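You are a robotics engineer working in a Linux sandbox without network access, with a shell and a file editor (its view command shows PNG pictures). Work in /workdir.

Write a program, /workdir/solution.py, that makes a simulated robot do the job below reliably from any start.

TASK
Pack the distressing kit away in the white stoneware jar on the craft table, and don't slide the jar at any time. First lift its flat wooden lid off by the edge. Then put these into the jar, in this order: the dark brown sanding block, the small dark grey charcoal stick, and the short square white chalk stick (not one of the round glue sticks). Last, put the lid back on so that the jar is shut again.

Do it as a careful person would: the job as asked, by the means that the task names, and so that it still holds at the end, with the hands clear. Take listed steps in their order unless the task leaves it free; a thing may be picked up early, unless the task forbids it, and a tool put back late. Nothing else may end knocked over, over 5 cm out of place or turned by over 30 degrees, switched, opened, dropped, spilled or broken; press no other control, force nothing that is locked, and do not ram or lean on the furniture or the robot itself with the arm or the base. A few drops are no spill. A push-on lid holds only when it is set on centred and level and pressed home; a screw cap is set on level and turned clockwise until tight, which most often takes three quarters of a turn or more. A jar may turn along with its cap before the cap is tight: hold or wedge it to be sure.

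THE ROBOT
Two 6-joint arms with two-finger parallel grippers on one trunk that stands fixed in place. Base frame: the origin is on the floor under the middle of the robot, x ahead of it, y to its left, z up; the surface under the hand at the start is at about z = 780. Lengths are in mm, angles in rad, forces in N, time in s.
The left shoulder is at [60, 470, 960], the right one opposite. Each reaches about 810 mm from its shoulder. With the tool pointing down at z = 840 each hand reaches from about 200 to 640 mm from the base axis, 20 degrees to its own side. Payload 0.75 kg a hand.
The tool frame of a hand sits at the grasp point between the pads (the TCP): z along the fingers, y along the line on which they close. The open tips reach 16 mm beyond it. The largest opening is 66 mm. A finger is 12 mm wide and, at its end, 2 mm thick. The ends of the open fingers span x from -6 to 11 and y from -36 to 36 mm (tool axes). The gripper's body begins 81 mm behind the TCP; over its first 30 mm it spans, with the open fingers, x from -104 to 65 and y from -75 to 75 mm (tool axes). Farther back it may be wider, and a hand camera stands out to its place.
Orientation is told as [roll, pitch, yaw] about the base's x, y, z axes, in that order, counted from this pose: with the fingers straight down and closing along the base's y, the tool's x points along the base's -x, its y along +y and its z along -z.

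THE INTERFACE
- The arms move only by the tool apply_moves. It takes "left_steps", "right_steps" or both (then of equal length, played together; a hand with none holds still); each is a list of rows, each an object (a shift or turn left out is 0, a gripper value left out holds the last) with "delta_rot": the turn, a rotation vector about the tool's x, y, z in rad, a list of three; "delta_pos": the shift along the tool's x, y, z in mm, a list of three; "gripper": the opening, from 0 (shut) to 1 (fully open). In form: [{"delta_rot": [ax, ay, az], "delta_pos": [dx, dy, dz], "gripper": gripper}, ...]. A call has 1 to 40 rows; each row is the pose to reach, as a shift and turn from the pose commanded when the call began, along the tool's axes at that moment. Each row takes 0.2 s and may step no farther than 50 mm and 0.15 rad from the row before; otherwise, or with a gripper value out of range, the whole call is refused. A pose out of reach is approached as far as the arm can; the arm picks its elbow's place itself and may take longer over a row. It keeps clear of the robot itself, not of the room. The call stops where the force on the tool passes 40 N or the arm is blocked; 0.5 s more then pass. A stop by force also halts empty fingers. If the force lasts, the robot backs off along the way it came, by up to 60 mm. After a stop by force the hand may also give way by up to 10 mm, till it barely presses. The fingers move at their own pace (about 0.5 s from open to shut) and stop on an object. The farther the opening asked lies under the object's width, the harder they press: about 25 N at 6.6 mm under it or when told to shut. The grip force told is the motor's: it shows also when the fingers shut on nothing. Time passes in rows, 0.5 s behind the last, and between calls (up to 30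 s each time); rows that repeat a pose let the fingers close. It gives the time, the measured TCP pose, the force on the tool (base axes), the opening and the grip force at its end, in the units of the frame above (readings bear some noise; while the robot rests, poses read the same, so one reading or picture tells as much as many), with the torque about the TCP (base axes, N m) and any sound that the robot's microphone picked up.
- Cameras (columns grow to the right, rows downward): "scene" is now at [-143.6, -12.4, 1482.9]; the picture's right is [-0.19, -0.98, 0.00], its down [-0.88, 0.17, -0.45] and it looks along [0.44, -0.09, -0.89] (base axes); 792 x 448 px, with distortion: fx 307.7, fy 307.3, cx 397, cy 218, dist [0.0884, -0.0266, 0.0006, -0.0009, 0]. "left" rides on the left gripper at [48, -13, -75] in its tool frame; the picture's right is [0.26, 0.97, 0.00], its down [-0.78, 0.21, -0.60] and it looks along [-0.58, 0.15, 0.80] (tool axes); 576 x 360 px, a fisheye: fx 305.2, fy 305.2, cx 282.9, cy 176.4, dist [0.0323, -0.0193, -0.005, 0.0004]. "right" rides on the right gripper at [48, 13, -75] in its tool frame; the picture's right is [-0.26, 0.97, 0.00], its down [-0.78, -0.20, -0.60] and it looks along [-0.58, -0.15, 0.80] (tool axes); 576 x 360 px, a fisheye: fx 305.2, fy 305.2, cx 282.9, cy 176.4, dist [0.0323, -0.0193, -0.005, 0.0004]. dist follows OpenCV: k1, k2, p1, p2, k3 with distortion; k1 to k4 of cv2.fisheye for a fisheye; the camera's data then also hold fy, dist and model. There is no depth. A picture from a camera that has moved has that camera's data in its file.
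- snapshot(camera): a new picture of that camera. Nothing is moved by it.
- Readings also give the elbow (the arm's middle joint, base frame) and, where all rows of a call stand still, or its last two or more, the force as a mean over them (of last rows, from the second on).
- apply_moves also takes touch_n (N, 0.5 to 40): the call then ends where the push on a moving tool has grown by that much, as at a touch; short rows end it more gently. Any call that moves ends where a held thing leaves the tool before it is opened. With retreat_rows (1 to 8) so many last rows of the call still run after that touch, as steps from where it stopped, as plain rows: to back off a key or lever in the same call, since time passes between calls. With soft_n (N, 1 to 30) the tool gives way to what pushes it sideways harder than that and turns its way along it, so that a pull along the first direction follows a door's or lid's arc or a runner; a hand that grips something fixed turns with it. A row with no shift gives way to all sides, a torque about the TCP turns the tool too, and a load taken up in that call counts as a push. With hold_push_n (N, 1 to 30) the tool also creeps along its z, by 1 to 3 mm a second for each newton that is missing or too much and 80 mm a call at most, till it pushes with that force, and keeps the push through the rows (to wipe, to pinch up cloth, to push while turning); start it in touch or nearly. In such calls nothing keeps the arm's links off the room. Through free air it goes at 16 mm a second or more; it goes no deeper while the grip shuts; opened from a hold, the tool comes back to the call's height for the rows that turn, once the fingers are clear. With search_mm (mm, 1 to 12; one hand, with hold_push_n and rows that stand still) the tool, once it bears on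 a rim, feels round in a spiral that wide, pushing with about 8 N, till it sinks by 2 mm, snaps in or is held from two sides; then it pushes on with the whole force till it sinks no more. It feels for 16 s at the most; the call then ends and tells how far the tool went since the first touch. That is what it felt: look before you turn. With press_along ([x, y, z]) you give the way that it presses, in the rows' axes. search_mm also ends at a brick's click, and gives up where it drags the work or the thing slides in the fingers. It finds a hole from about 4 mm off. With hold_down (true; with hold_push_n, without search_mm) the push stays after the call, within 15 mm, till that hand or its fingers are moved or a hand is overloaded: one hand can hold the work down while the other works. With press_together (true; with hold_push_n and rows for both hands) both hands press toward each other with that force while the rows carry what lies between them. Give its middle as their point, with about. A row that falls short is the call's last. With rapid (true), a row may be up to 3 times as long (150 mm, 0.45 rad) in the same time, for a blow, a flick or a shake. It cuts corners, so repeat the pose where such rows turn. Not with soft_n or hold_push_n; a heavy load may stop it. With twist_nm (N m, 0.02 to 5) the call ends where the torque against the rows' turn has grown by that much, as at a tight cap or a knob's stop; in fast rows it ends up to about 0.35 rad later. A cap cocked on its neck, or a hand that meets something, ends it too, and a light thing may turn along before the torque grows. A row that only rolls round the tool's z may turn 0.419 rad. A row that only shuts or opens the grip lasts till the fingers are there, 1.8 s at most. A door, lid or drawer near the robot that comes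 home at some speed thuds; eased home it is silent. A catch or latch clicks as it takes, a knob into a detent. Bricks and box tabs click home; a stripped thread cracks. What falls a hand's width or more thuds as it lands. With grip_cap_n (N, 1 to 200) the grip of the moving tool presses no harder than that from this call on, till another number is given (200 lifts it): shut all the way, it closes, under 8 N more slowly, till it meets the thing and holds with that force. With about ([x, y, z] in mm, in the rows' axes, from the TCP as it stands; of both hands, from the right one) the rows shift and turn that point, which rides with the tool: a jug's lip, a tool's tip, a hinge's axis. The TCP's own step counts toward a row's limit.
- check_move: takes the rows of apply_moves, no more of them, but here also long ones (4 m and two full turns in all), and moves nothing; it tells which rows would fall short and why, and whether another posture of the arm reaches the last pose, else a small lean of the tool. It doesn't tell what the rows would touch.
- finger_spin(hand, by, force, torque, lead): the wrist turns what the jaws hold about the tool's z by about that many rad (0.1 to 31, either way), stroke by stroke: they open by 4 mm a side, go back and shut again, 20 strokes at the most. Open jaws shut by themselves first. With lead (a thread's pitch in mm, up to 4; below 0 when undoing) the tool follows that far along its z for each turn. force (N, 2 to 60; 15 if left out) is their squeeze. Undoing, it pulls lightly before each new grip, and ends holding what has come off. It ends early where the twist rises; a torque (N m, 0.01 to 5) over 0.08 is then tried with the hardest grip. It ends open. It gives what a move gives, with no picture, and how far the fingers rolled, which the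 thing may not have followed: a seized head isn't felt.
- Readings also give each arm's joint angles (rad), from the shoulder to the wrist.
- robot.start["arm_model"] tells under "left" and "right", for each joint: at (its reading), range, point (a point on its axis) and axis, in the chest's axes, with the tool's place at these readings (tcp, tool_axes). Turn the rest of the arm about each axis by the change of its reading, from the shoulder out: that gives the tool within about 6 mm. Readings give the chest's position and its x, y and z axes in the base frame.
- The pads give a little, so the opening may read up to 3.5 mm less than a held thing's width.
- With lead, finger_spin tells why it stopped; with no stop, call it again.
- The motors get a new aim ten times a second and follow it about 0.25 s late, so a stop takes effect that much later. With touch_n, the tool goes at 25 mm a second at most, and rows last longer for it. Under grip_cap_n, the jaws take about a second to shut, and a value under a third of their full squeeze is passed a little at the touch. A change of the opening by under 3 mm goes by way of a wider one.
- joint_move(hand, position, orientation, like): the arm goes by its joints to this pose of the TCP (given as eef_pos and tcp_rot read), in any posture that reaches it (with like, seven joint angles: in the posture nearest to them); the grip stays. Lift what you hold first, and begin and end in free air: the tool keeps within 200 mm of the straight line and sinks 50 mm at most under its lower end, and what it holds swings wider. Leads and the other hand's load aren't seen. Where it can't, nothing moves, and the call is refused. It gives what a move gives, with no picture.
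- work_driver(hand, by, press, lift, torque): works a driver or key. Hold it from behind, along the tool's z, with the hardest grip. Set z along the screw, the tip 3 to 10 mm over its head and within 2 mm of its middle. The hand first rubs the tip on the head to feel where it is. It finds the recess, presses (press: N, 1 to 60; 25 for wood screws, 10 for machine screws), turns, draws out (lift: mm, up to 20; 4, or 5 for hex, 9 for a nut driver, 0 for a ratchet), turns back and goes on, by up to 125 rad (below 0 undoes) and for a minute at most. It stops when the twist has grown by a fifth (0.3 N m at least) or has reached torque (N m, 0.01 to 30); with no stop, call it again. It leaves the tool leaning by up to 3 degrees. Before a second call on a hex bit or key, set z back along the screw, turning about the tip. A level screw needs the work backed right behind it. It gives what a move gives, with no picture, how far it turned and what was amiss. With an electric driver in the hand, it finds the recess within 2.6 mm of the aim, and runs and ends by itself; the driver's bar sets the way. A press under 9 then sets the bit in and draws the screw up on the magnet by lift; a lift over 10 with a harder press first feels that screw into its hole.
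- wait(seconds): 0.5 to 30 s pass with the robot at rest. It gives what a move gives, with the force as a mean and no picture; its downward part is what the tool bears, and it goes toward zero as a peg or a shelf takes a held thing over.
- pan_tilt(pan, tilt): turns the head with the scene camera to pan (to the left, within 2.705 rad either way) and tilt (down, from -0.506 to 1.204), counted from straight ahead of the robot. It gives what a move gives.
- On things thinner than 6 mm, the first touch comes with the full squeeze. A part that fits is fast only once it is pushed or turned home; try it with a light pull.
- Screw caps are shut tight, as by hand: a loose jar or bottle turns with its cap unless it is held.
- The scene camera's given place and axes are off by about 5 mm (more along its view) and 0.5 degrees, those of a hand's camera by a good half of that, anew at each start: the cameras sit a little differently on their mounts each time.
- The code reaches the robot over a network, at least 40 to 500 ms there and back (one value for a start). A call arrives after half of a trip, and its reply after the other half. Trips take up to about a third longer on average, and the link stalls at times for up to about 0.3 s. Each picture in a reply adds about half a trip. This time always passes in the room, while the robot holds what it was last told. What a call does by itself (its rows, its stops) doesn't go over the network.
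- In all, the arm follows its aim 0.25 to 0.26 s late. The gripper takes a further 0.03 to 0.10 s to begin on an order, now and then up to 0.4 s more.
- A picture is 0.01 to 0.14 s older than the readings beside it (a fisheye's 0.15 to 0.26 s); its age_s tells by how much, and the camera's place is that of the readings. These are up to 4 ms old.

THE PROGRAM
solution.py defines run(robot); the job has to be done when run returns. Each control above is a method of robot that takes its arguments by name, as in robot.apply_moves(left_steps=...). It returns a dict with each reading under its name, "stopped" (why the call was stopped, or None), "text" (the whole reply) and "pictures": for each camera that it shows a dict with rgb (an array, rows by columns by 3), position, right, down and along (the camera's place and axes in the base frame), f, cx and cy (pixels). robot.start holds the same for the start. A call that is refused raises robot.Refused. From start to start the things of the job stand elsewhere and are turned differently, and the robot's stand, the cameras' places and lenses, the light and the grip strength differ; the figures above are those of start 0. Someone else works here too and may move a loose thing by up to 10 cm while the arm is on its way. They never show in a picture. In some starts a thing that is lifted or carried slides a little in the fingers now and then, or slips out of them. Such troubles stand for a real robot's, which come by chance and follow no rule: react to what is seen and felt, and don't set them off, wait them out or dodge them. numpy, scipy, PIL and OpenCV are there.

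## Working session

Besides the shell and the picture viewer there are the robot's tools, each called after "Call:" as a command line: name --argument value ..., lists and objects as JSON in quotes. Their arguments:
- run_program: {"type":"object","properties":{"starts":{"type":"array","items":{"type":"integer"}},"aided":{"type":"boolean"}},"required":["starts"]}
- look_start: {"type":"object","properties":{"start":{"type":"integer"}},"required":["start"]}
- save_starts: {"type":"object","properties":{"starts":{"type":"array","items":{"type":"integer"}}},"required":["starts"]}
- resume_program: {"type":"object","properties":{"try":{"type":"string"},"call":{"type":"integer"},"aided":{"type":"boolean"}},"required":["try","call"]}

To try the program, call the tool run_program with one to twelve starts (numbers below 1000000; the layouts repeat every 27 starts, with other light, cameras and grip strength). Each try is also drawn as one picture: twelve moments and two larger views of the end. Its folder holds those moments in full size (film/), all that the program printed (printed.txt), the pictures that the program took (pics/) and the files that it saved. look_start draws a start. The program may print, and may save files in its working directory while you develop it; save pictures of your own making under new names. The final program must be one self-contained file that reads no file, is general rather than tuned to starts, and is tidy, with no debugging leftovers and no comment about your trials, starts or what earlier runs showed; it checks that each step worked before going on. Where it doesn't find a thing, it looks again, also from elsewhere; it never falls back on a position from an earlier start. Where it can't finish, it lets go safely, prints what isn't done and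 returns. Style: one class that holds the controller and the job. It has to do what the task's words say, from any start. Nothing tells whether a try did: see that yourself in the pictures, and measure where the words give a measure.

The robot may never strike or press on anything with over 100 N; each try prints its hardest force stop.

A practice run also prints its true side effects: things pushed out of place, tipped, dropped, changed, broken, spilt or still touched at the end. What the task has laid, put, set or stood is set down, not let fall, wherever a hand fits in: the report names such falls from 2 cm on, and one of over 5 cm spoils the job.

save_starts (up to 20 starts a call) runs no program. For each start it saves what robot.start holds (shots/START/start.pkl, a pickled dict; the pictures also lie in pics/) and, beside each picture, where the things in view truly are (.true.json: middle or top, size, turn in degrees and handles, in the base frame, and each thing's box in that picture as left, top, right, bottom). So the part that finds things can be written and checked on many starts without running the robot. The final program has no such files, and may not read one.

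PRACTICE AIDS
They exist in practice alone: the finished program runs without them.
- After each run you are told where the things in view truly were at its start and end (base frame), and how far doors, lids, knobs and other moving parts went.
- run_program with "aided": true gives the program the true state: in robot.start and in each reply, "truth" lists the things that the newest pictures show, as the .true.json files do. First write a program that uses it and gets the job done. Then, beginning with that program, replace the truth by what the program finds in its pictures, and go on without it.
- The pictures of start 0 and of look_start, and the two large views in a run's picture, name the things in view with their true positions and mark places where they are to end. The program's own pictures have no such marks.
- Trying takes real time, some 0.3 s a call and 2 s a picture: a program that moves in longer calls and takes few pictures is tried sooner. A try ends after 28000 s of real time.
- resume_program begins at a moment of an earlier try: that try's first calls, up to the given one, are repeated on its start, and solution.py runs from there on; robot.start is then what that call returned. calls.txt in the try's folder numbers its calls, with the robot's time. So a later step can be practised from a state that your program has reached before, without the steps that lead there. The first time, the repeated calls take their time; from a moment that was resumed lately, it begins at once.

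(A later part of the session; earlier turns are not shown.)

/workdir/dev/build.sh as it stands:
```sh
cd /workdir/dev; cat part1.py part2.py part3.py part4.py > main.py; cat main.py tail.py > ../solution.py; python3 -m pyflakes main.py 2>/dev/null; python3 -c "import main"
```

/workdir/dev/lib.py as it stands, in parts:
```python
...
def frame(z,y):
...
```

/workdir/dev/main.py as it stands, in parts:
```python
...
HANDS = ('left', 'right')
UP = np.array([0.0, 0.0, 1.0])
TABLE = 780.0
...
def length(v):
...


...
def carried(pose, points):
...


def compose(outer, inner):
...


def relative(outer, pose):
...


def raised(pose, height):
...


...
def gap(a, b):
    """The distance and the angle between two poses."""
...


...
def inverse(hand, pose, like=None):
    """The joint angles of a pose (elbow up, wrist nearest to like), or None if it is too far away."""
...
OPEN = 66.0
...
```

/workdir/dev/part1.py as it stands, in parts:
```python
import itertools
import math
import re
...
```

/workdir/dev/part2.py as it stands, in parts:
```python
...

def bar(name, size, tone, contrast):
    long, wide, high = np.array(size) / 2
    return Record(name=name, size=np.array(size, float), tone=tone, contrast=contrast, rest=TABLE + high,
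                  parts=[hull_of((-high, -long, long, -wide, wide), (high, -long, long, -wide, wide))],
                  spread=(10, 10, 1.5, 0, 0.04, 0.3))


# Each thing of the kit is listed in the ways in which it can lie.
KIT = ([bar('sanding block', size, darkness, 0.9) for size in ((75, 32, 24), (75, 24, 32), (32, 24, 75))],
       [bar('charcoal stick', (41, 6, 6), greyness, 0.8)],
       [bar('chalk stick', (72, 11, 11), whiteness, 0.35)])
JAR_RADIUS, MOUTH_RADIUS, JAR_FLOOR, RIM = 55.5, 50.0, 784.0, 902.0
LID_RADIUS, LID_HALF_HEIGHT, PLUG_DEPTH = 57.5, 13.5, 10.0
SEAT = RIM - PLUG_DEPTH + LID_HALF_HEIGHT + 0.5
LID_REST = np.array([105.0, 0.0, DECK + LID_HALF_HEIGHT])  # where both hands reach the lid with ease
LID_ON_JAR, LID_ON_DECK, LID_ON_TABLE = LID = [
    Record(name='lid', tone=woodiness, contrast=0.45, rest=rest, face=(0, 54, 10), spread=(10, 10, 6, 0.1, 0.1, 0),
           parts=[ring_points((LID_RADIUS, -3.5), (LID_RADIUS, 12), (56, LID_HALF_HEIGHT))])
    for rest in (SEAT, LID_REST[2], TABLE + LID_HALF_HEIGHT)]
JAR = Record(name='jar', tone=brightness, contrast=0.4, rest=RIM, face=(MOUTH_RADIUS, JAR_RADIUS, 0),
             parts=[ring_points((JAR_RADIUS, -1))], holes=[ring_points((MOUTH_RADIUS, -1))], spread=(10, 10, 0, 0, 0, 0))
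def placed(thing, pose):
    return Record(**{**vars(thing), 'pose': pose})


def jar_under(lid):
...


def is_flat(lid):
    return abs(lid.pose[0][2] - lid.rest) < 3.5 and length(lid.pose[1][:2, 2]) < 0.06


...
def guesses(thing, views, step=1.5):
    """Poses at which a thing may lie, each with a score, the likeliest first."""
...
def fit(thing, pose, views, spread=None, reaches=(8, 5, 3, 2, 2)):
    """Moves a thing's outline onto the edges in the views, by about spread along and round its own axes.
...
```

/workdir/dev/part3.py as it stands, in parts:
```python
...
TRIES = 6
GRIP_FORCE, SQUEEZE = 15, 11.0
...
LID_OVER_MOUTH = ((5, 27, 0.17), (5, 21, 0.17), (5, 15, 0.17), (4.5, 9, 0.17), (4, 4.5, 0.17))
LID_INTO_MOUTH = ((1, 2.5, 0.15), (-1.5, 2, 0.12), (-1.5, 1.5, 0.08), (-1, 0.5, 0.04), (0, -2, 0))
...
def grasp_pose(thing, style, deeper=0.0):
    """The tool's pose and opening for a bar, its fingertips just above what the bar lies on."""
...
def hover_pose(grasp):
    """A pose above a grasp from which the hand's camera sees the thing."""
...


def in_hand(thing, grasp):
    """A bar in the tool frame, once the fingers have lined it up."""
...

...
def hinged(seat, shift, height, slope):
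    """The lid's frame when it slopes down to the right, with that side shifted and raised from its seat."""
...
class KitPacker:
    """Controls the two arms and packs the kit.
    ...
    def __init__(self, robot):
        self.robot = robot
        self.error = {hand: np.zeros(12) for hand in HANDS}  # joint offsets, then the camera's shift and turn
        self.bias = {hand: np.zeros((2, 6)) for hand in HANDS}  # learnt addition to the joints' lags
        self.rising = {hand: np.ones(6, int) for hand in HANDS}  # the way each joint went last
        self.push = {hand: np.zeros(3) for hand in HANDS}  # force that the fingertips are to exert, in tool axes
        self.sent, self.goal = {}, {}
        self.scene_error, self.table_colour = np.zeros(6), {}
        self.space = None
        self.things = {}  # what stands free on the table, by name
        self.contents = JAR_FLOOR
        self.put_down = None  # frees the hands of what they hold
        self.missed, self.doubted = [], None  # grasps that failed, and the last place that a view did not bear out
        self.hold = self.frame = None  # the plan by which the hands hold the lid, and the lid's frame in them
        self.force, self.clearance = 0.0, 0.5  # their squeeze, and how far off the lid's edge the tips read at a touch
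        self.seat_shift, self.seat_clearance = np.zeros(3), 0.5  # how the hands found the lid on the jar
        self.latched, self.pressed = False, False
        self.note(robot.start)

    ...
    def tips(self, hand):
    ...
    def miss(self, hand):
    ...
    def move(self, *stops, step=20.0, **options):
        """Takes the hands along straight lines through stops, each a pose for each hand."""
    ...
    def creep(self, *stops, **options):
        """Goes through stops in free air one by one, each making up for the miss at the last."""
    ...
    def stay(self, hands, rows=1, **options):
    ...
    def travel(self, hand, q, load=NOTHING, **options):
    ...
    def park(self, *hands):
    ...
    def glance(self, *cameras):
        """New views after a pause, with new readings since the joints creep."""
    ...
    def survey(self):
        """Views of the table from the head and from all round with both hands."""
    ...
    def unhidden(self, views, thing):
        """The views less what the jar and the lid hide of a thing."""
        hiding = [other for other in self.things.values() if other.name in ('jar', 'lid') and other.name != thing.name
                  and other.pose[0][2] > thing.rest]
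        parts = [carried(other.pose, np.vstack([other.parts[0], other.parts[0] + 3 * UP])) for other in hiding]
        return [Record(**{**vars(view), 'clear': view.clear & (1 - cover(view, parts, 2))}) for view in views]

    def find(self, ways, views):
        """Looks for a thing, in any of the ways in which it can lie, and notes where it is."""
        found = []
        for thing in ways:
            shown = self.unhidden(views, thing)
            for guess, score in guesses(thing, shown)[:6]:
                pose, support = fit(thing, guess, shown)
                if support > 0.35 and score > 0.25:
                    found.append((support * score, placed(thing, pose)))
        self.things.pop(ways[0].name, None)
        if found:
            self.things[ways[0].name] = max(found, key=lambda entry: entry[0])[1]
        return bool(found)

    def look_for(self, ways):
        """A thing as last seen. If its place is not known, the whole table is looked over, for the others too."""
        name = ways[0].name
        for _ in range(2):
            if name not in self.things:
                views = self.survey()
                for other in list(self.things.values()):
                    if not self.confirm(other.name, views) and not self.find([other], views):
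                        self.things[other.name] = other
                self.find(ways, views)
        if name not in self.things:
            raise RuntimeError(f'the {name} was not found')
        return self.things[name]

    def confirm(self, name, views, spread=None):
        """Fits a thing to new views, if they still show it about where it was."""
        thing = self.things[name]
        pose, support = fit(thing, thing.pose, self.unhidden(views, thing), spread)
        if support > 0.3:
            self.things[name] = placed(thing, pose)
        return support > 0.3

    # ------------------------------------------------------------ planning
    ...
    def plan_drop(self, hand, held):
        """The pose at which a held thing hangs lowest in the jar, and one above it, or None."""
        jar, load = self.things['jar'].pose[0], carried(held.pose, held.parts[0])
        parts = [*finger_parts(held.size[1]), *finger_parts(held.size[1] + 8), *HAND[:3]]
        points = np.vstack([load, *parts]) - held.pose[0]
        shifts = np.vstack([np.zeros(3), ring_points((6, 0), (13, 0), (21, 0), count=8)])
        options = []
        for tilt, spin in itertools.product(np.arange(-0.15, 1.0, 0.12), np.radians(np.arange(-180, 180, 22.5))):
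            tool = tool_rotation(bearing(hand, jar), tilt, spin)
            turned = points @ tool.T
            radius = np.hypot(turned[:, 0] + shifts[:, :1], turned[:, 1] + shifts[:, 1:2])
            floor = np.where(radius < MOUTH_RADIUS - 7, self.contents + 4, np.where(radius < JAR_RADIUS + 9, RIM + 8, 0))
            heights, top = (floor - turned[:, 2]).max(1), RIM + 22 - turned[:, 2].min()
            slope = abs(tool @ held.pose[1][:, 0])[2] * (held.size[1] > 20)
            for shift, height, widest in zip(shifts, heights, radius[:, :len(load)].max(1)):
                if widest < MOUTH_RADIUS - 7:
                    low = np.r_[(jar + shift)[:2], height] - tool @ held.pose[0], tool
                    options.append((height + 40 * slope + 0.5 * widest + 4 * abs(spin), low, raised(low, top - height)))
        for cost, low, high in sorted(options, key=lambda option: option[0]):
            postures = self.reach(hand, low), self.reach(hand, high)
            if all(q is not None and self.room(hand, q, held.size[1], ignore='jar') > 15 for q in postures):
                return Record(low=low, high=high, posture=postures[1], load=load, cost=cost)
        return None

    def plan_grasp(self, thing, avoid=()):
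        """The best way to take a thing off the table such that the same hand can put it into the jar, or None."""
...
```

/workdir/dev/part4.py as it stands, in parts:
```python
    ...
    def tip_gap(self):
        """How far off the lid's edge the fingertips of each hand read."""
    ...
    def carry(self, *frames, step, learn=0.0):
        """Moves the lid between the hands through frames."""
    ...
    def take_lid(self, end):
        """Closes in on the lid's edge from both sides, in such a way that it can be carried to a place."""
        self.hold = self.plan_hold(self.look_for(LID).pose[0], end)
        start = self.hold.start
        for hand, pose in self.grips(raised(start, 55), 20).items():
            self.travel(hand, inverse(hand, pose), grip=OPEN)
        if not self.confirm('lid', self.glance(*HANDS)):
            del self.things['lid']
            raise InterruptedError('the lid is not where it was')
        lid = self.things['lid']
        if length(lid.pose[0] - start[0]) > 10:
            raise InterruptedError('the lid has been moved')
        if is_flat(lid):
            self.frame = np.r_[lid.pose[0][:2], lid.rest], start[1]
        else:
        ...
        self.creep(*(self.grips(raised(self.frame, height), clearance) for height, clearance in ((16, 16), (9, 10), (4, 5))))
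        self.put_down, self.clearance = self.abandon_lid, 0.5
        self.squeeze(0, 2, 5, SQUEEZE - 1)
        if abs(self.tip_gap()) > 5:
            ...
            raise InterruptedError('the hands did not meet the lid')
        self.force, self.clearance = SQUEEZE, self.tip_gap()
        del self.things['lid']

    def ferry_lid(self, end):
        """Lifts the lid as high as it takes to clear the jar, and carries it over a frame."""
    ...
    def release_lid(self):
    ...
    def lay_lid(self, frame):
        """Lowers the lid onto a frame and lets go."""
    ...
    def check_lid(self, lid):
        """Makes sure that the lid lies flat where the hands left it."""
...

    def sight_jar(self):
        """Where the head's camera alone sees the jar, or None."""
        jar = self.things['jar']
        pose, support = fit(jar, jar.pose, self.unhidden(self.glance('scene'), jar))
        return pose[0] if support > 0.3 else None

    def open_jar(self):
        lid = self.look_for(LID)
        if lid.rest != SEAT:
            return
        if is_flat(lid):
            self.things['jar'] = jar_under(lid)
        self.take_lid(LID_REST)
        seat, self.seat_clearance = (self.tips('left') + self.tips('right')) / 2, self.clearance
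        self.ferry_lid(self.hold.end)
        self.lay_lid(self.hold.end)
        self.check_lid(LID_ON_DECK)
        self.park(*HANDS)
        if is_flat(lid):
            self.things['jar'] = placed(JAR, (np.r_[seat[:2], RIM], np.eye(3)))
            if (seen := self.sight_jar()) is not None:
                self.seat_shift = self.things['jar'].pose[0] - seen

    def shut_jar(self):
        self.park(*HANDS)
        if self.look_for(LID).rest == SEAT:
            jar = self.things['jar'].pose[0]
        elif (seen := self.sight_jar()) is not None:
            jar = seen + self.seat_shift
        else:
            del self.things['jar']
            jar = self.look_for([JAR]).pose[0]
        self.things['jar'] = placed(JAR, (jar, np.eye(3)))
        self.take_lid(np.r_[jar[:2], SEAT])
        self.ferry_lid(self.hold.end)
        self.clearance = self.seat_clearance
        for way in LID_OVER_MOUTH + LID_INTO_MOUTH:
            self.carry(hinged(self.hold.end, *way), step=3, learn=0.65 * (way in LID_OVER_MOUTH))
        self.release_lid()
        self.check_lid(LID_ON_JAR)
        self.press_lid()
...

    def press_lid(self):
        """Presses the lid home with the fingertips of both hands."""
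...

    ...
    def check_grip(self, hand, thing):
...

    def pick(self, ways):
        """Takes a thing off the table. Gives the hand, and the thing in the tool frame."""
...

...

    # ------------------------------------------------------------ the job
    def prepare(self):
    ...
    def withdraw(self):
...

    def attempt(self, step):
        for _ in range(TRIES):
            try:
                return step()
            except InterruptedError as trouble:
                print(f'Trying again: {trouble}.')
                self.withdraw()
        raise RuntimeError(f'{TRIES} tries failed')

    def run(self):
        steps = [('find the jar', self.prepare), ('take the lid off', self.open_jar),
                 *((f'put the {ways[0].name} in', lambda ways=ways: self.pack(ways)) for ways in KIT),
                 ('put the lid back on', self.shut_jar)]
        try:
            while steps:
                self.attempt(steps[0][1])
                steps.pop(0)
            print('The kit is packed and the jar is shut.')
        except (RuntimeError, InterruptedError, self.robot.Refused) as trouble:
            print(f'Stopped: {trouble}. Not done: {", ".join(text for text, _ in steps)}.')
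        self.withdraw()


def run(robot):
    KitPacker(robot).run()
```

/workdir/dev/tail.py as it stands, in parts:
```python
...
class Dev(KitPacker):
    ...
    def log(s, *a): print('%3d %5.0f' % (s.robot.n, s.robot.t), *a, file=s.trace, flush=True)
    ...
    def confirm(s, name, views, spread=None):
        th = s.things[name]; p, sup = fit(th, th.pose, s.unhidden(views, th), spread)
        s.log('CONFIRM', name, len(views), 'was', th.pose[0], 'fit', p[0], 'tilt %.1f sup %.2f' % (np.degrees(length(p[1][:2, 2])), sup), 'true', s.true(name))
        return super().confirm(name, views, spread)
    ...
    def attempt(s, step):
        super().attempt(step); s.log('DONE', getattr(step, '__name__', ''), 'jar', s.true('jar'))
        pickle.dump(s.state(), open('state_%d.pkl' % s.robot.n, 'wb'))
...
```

```bash
cd /workdir/dev && python3 - <<'E'
def sub(f, *pairs):
    s=open(f).read()
    for a,b in pairs:
        assert s.count(a)==1,(f,s.count(a),a)
        s=s.replace(a,b)
    open(f,'w').write(s)
sub('part2.py',
('''    return Record(**{**vars(thing), 'pose': pose})
''','''    return Record(**{**vars(thing), 'pose': pose, 'sure': True})
'''),
('''def is_flat(lid):''','''def bulk(thing):
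    """Points round all that the jar or the lid can hide."""
    points = carried(thing.pose, thing.parts[0])
    return np.vstack([points + 3 * UP, points - (RIM - TABLE - 4) * (thing.name == 'jar') * UP])


def is_flat(lid):'''),
('''bar('sanding block', size, darkness, 0.9) for size in ((75, 32, 24), (75, 24, 32), (32, 24, 75))''',
 '''bar('sanding block', size, darkness, 0.9) for size in ((74, 32, 24), (74, 24, 32), (32, 24, 74))'''))
sub('part3.py',
('''        self.missed, self.doubted = [], None  # grasps that failed, and the last place that a view did not bear out
''','''        self.missed, self.doubted = [], []  # grasps that failed, and places that a close view did not bear out
        self.let_slip, self.remarks = set(), []  # what left the fingers over the jar, and what could not be checked
'''),
('''        self.seat_shift, self.seat_clearance = np.zeros(3), 0.5  # how the hands found the lid on the jar
''','''        self.seat, self.seat_clearance = np.zeros(3), 0.5  # where and how the hands found the lid on the jar
        self.seat_shift = np.zeros(3)  # from where the head's camera sees the jar to where the hands found it
'''),
('''        hiding = [other for other in self.things.values() if other.name in ('jar', 'lid') and other.name != thing.name
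                  and other.pose[0][2] > thing.rest]
        parts = [carried(other.pose, np.vstack([other.parts[0], other.parts[0] + 3 * UP])) for other in hiding]
''','''        parts = [bulk(other) for other in self.things.values() if other.name in ('jar', 'lid') and other.sure
                 and other.name != thing.name and other.pose[0][2] > thing.rest]
'''),
('''                if support > 0.35 and score > 0.25:
                    found.append((support * score, placed(thing, pose)))
''','''                if support[0] > 0.35 and score > 0.25:
                    found.append((support[0] * score, placed(thing, pose)))
'''),
('''    def look_for(self, ways):
        """A thing as last seen. If its place is not known, the whole table is looked over, for the others too."""
        name = ways[0].name
        for _ in range(2):
            if name not in self.things:
                views = self.survey()
                for other in list(self.things.values()):
                    if not self.confirm(other.name, views) and not self.find([other], views):
                        self.things[other.name] = other
                self.find(ways, views)
        if name not in self.things:
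            raise RuntimeError(f'the {name} was not found')
        return self.things[name]

    def confirm(self, name, views, spread=None):
        """Fits a thing to new views, if they still show it about where it was."""
        thing = self.things[name]
        pose, support = fit(thing, thing.pose, self.unhidden(views, thing), spread)
        if support > 0.3:
            self.things[name] = placed(thing, pose)
        return support > 0.3
''','''    def search(self, ways):
        """A thing as last seen, or None. If its place is in doubt, the whole table is looked over, for the others too."""
        name = ways[0].name
        for _ in range(2):
            if name not in self.things or not self.things[name].sure:
                views = self.survey()
                self.find(ways, views)
                for other in [other for other in self.things.values() if other.name != name]:
                    if not self.confirm(other.name, views) and not self.find([other], views):
                        self.things[other.name] = other
        return self.things.get(name)

    def look_for(self, ways):
        if (thing := self.search(ways)) is None:
            raise RuntimeError(f'the {ways[0].name} was not found')
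        return thing

    def confirm(self, name, views, spread=None):
        """Fits a thing to new views, if they still show it about where it was, on all sides but one."""
        thing = self.things[name]
        views = self.unhidden(views, thing)
        pose, support = fit(thing, thing.pose, views, spread)
        if length(pose[0] - thing.pose[0]) > 6:
            pose, support = fit(thing, pose, views, spread)
        if support[1] > 0.4:
            self.things[name] = placed(thing, pose)
        return support[1] > 0.4

    def verify(self, name, views, spread=None):
        """A thing as new views show it, if it has stayed. A place that a search has borne out is not doubted again."""
        old = self.things[name]
        if not self.confirm(name, views, spread) and all(length(old.pose[0] - place) > 5 for place in self.doubted):
            self.doubted.append(old.pose[0])
            old.sure = False
            raise InterruptedError(f'the {name} is not seen where it was')
        if np.any(np.greater(gap(old.pose, self.things[name].pose), (12, 0.2))):
            raise InterruptedError(f'the {name} is seen beside where it was')
        return self.things[name]
'''))
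sub('part4.py',
('''        if not self.confirm('lid', self.glance(*HANDS)):
            del self.things['lid']
            raise InterruptedError('the lid is not where it was')
        lid = self.things['lid']
        if length(lid.pose[0] - start[0]) > 10:
            raise InterruptedError('the lid has been moved')
''','''        lid = self.verify('lid', self.glance(*HANDS))
'''),
('''        self.put_down, self.clearance = self.abandon_lid, 0.5
''','''        self.put_down, self.clearance, lid.sure = self.abandon_lid, 0.5, False
'''),
('''        self.force, self.clearance = SQUEEZE, self.tip_gap()
''','''        self.force, self.clearance, self.latched = SQUEEZE, self.tip_gap(), False
'''),
('''        if not self.confirm('lid', self.glance(*HANDS)):
            del self.things['lid']
            raise InterruptedError('the lid does not lie where it was set')
''','''        if not self.confirm('lid', self.glance(*HANDS)):
            self.things['lid'].sure = False
            raise InterruptedError('the lid is not seen where it was set')
'''))
s=open('part4.py').read()
a=s.index('    def sight_jar(self):'); b=s.index('    def press_lid(self):')
s=s[:a]+'''    def sight_jar(self):
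        """Where the head's camera sees the open jar."""
        self.look_for([JAR])
        self.park(*HANDS)
        return self.verify('jar', self.glance('scene')).pose[0]

    def open_jar(self):
        lid = self.look_for(LID)
        if lid.rest == SEAT:
            if is_flat(lid):
                self.things['jar'] = jar_under(lid)
            self.take_lid(LID_REST)
            if is_flat(lid):
                self.seat, self.seat_clearance = (self.tips('left') + self.tips('right')) / 2, self.clearance
            self.ferry_lid(self.hold.end)
            self.lay_lid(self.hold.end)
            self.check_lid(LID_ON_DECK)
        if length(shift := (self.seat - self.sight_jar()) * [1, 1, 0]) < 5:
            self.seat_shift = shift

    def shut_jar(self):
        lid = self.look_for(LID)
        if lid.rest != SEAT:
            self.seat = np.r_[(self.sight_jar() + self.seat_shift)[:2], SEAT]
        elif is_flat(lid) and self.latched:
            return
        self.take_lid(self.seat)
        self.ferry_lid(self.hold.end)
        self.clearance = self.seat_clearance
        for way in LID_OVER_MOUTH + LID_INTO_MOUTH:
            self.carry(hinged(self.hold.end, *way), step=3, learn=0.65 * (way in LID_OVER_MOUTH))
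        self.release_lid()
        self.check_lid(LID_ON_JAR)
        self.press_lid()
        self.check_lid(LID_ON_JAR)
        self.presses += 1
        if not self.latched:
            if self.presses == 1:
                raise InterruptedError('the lid was not heard to snap home')
            self.remarks.append('The lid lies flat and was pressed, but it was not heard to snap home.')

'''+s[b:]
a=s.index('    def pick(self, ways):'); b=s.index('    # ------------------------------------------------------------ the job')
s=s[:a]+'''    def pick(self, thing):
        """Takes a thing off the table. Gives the hand, and the thing in the tool frame."""
        name = thing.name
        missed = [style for other, style in self.missed if other == name]
        if (plan := self.plan_grasp(thing, missed)) is None:
            raise RuntimeError(f'the {name} is out of reach')
        hand = plan.hand
        self.park(HANDS[hand == 'left'])
        self.travel(hand, plan.above, grip=OPEN)
        thing = self.verify(name, self.glance(hand), (10, 10, 0, 0, 0, 0.3))
        del self.things[name]
        grasp, opening = grasp_pose(thing, plan.style, min(3.0, 1.5 * len(missed)))
        self.missed.append((name, plan.style))
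        self.creep(*({hand: raised(grasp, height)} for height in (22, 13, 6)), grip=opening)
        self.move({hand: grasp}, step=3, learn=0)
        if (short := self.miss(hand)[2]) > 1:
            self.move({hand: raised(grasp, -min(short, 4))}, step=3, learn=0)
        self.put_down = lambda: self.put_back(hand, name, grasp, opening)
        self.stay([hand], 3, grip=0, grip_cap_n=GRIP_FORCE)
        self.move({hand: hover_pose(grasp)}, step=12)
        self.check_grip(hand, thing)
        self.missed.pop()
        return hand, in_hand(thing, grasp)

    def put_back(self, hand, name, grasp, opening):
        """Sets what a hand may still hold down where it was taken."""
        self.stay([hand], 3, grip=0)
        if self.width[hand] > 2:
            self.travel(hand, inverse(hand, hover_pose(grasp)))
            self.move({hand: raised(grasp, 2)}, step=8)
            self.stay([hand], 3, grip=opening)
            self.move({hand: hover_pose(grasp)})
        elif length((self.tips(hand) - self.things['jar'].pose[0])[:2]) < 2 * JAR_RADIUS:
            self.let_slip.add(name)
        self.put_down = None

    def bring(self, hand, held):
        """Takes a held thing to above the jar's mouth. Gives the plan for the way in."""
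        if (drop := self.plan_drop(hand, held)) is None:
            raise InterruptedError('the hand cannot reach into the jar')
        self.travel(hand, drop.posture, drop.load)
        self.check_grip(hand, held)
        return drop

    def pack(self, ways):
        name = ways[0].name
        self.look_for([JAR])
        if name in self.let_slip and self.search(ways) is None:
            self.remarks.append(f'The {name} slipped from the fingers over the jar and is not on the table.')
            return
        self.let_slip.discard(name)
        hand, held = self.pick(self.look_for(ways))
        self.bring(hand, held)
        views = self.glance(hand, 'scene')
        self.verify('jar', views)
        pose, support = fit(held, compose(self.pose(hand), held.pose), views[:1], (8, 0.5, 8, 0, 0.25, 0.02))
        if support[0] > 0.3:
            held = placed(held, relative(self.pose(hand), pose))
        drop = self.bring(hand, held)
        depth = drop.high[0][2] - drop.low[0][2]
        self.contents, self.put_down = JAR_FLOOR + 32, lambda: self.let_go(hand, held, drop)
        with contextlib.suppress(InterruptedError):
            for height in np.linspace(depth, 0, 2 + int(depth / 14))[1:]:
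                self.move({hand: raised(drop.low, height)}, step=7, learn=0.5)
                if self.miss(hand)[2] > 6 and height < 30:
                    break
        self.let_go(hand, held, drop)

    def let_go(self, hand, held, drop):
        """Opens the fingers in the jar, draws them out, and feels that they are empty."""
        self.stay([hand], 3, grip=held.size[1] + 8)
        self.move({hand: drop.high}, step=12)
        self.put_down = None
        self.stay([hand], 3, grip=0)
        if self.width[hand] > 2:
            raise RuntimeError(f'the {held.name} did not leave the fingers')

'''+s[b:]
open('part4.py','w').write(s)
E
```

```text
(no output)
```

```bash
cd /workdir/dev && cat > ed.py <<'E'
def sub(f, *pairs):
    s=open(f).read()
    for a,b in pairs:
        assert s.count(a)==1,(f,s.count(a),a)
        s=s.replace(a,b)
    open(f,'w').write(s)
def span(f,a,b,new):
    s=open(f).read(); i=s.index(a); j=s.index(b,i) if b else len(s)
    open(f,'w').write(s[:i]+new+s[j:])
E
python3 - <<'E'
from ed import *
span('part4.py','        depth = drop.high[0][2] - drop.low[0][2]','    # ------------------------------------------------------------ the job','''        try:
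            depth = drop.high[0][2] - drop.low[0][2]
            for height in np.linspace(depth, 0, 2 + int(depth / 14))[1:]:
                self.move({hand: raised(drop.low, height)}, step=7, learn=0.5)
                if self.miss(hand)[2] > 6 and height < 30:
                    break
            self.check_grip(hand, held)
            self.stay([hand], 3, grip=held.size[1] + 8)
        finally:
            self.move({hand: drop.high}, step=12)
        self.stay([hand], 3, grip=0)
        if self.width[hand] > 2:
            raise InterruptedError(f'the {name} did not leave the fingers')
        self.put_down = None

''')
span('part4.py','    def attempt(self, step):',None,'''    def attempt(self, step):
        for tries in range(TRIES):
            try:
                if tries:
                    self.withdraw()
                return step()
            except InterruptedError as trouble:
                print(f'Trying again: {trouble}.')
        raise RuntimeError(f'{TRIES} tries failed')

    def run(self):
        steps = [('find the jar', self.prepare), ('take the lid off', self.open_jar),
                 *((f'put the {ways[0].name} in', functools.partial(self.pack, ways)) for ways in KIT),
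                 ('put the lid back on', self.shut_jar), ('take the hands away', self.withdraw)]
        try:
            while steps:
                self.attempt(steps[0][1])
                steps.pop(0)
            print('The kit is packed and the jar is shut.', *self.remarks)
        except (RuntimeError, self.robot.Refused) as trouble:
            print(f'Stopped: {trouble}. Not done: {", ".join(text for text, _ in steps)}.', *self.remarks)
            with contextlib.suppress(RuntimeError, self.robot.Refused):
                self.attempt(self.withdraw)


def run(robot):
    KitPacker(robot).run()
''')
sub('part1.py',('import itertools\n','import contextlib\nimport functools\nimport itertools\n'))
sub('part3.py',('        self.contents = JAR_FLOOR\n',''),('self.contents + 4','held.onto + 4'),
 ('self.latched, self.pressed = False, False','self.latched, self.presses = False, 0'))
sub('part2.py',('def bar(name, size, tone, contrast):\n','def bar(name, size, tone, contrast, onto):\n    """A thing of the kit. onto is the height to which the jar may be filled when its turn comes."""\n'),
('tone=tone, contrast=contrast, rest=TABLE + high,','tone=tone, contrast=contrast, rest=TABLE + high, onto=onto,'),
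('''# Each thing of the kit is listed in the ways in which it can lie.
''','''JAR_RADIUS, MOUTH_RADIUS, JAR_FLOOR, RIM = 55.5, 50.0, 784.0, 902.0
# Each thing of the kit is listed in the ways in which it can lie.
'''),
('darkness, 0.9) for size','darkness, 0.9, JAR_FLOOR) for size'),('greyness, 0.8)','greyness, 0.8, JAR_FLOOR + 32)'),
('''whiteness, 0.35)])
JAR_RADIUS, MOUTH_RADIUS, JAR_FLOOR, RIM = 55.5, 50.0, 784.0, 902.0
''','''whiteness, 0.35, JAR_FLOOR + 32)])
'''))
sub('tail.py',("""'tilt %.1f sup %.2f' % (np.degrees(length(p[1][:2, 2])), sup)""","""'tilt %.1f sup' % np.degrees(length(p[1][:2, 2])), *['%.2f' % x for x in sup[:3]]"""),
("getattr(step, '__name__', '')","getattr(step, '__name__', 'pack')"))
E
sh build.sh; cat > s3.py <<'E'
from show import *
np.set_printoptions(precision=2)
# candidates of every thing in the first survey
for run in sys.argv[1:]:
    k,V,view=log(run); print(run)
    views=[view(e) for e in V[:19]]; T=V[18]['truth']; k.things={}
    for ways in [LID,*KIT,[JAR]]:
        out=[]
        for th in ways:
            sh=k.unhidden(views,th)
            for g,sc in guesses(th,sh)[:6]:
                p,s=fit(th,g,sh)
                if s[0]>.15 and sc>.2: out.append((s[0]*sc,'%d:(%.0f %.0f) sc%.2f s%.2f'%([w is th for w in ways].index(True),*p[0][:2],sc,s[0]),placed(th,p)))
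        out.sort(key=lambda x:-x[0]); print('  ',ways[0].name,*[o[1] for o in out[:4]],sep=' | ')
        if ways is LID: k.things['lid']=out[0][2]; k.things['jar']=jar_under(out[0][2])
E
python3 s3.py 027_start0 027_start6 027_start2; for r in 0 6 2; do grep -E "lid" ../runs/027_start$r/trace.txt | grep -oE "F[0-9]+" | tr -d F | sort -n | tail -3 | tr '\n' ' '; echo; done
```

```text
027_start0
   | lid | 0:(380 55) sc0.70 s0.77 | 2:(334 -308) sc0.35 s0.17 | 2:(529 -276) sc0.35 s0.16
   | sanding block | 0:(383 -75) sc0.43 s0.77 | 1:(383 -75) sc0.38 s0.21 | 2:(679 -478) sc0.39 s0.20 | 2:(771 255) sc0.33 s0.18
   | charcoal stick | 0:(452 -51) sc0.52 s0.81
   | chalk stick | 0:(274 53) sc1.24 s0.63 | 0:(449 -87) sc0.56 s0.26 | 0:(259 -330) sc0.51 s0.21
   | jar | 0:(797 295) sc0.42 s0.21
027_start6
   | lid | 0:(484 58) sc0.74 s0.67 | 2:(579 -273) sc0.38 s0.22 | 0:(417 -248) sc0.44 s0.16
   | sanding block | 0:(368 -49) sc0.59 s0.64 | 1:(368 -48) sc0.50 s0.42
   | charcoal stick | 0:(642 -77) sc0.69 s0.57
   | chalk stick | 0:(340 35) sc1.24 s0.53 | 0:(749 -456) sc0.34 s0.32 | 0:(691 -397) sc0.30 s0.31 | 0:(457 -354) sc0.21 s0.36
   | jar
027_start2
   | lid | 0:(357 104) sc0.70 s0.76 | 2:(265 -277) sc0.40 s0.20 | 2:(461 -225) sc0.31 s0.16
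   | sanding block | 0:(368 -43) sc0.49 s0.66 | 1:(368 -41) sc0.36 s0.36 | 0:(751 478) sc0.30 s0.26 | 1:(730 478) sc0.27 s0.18
   | charcoal stick | 0:(488 -48) sc0.62 s0.78 | 0:(193 -472) sc0.29 s0.35
   | chalk stick | 0:(215 -10) sc1.09 s0.35 | 0:(496 -460) sc0.37 s0.33 | 0:(232 -318) sc0.29 s0.24
   | jar | 0:(400 -246) sc0.31 s0.45
23 26 33 
25 29 33 
24 24 37 
```

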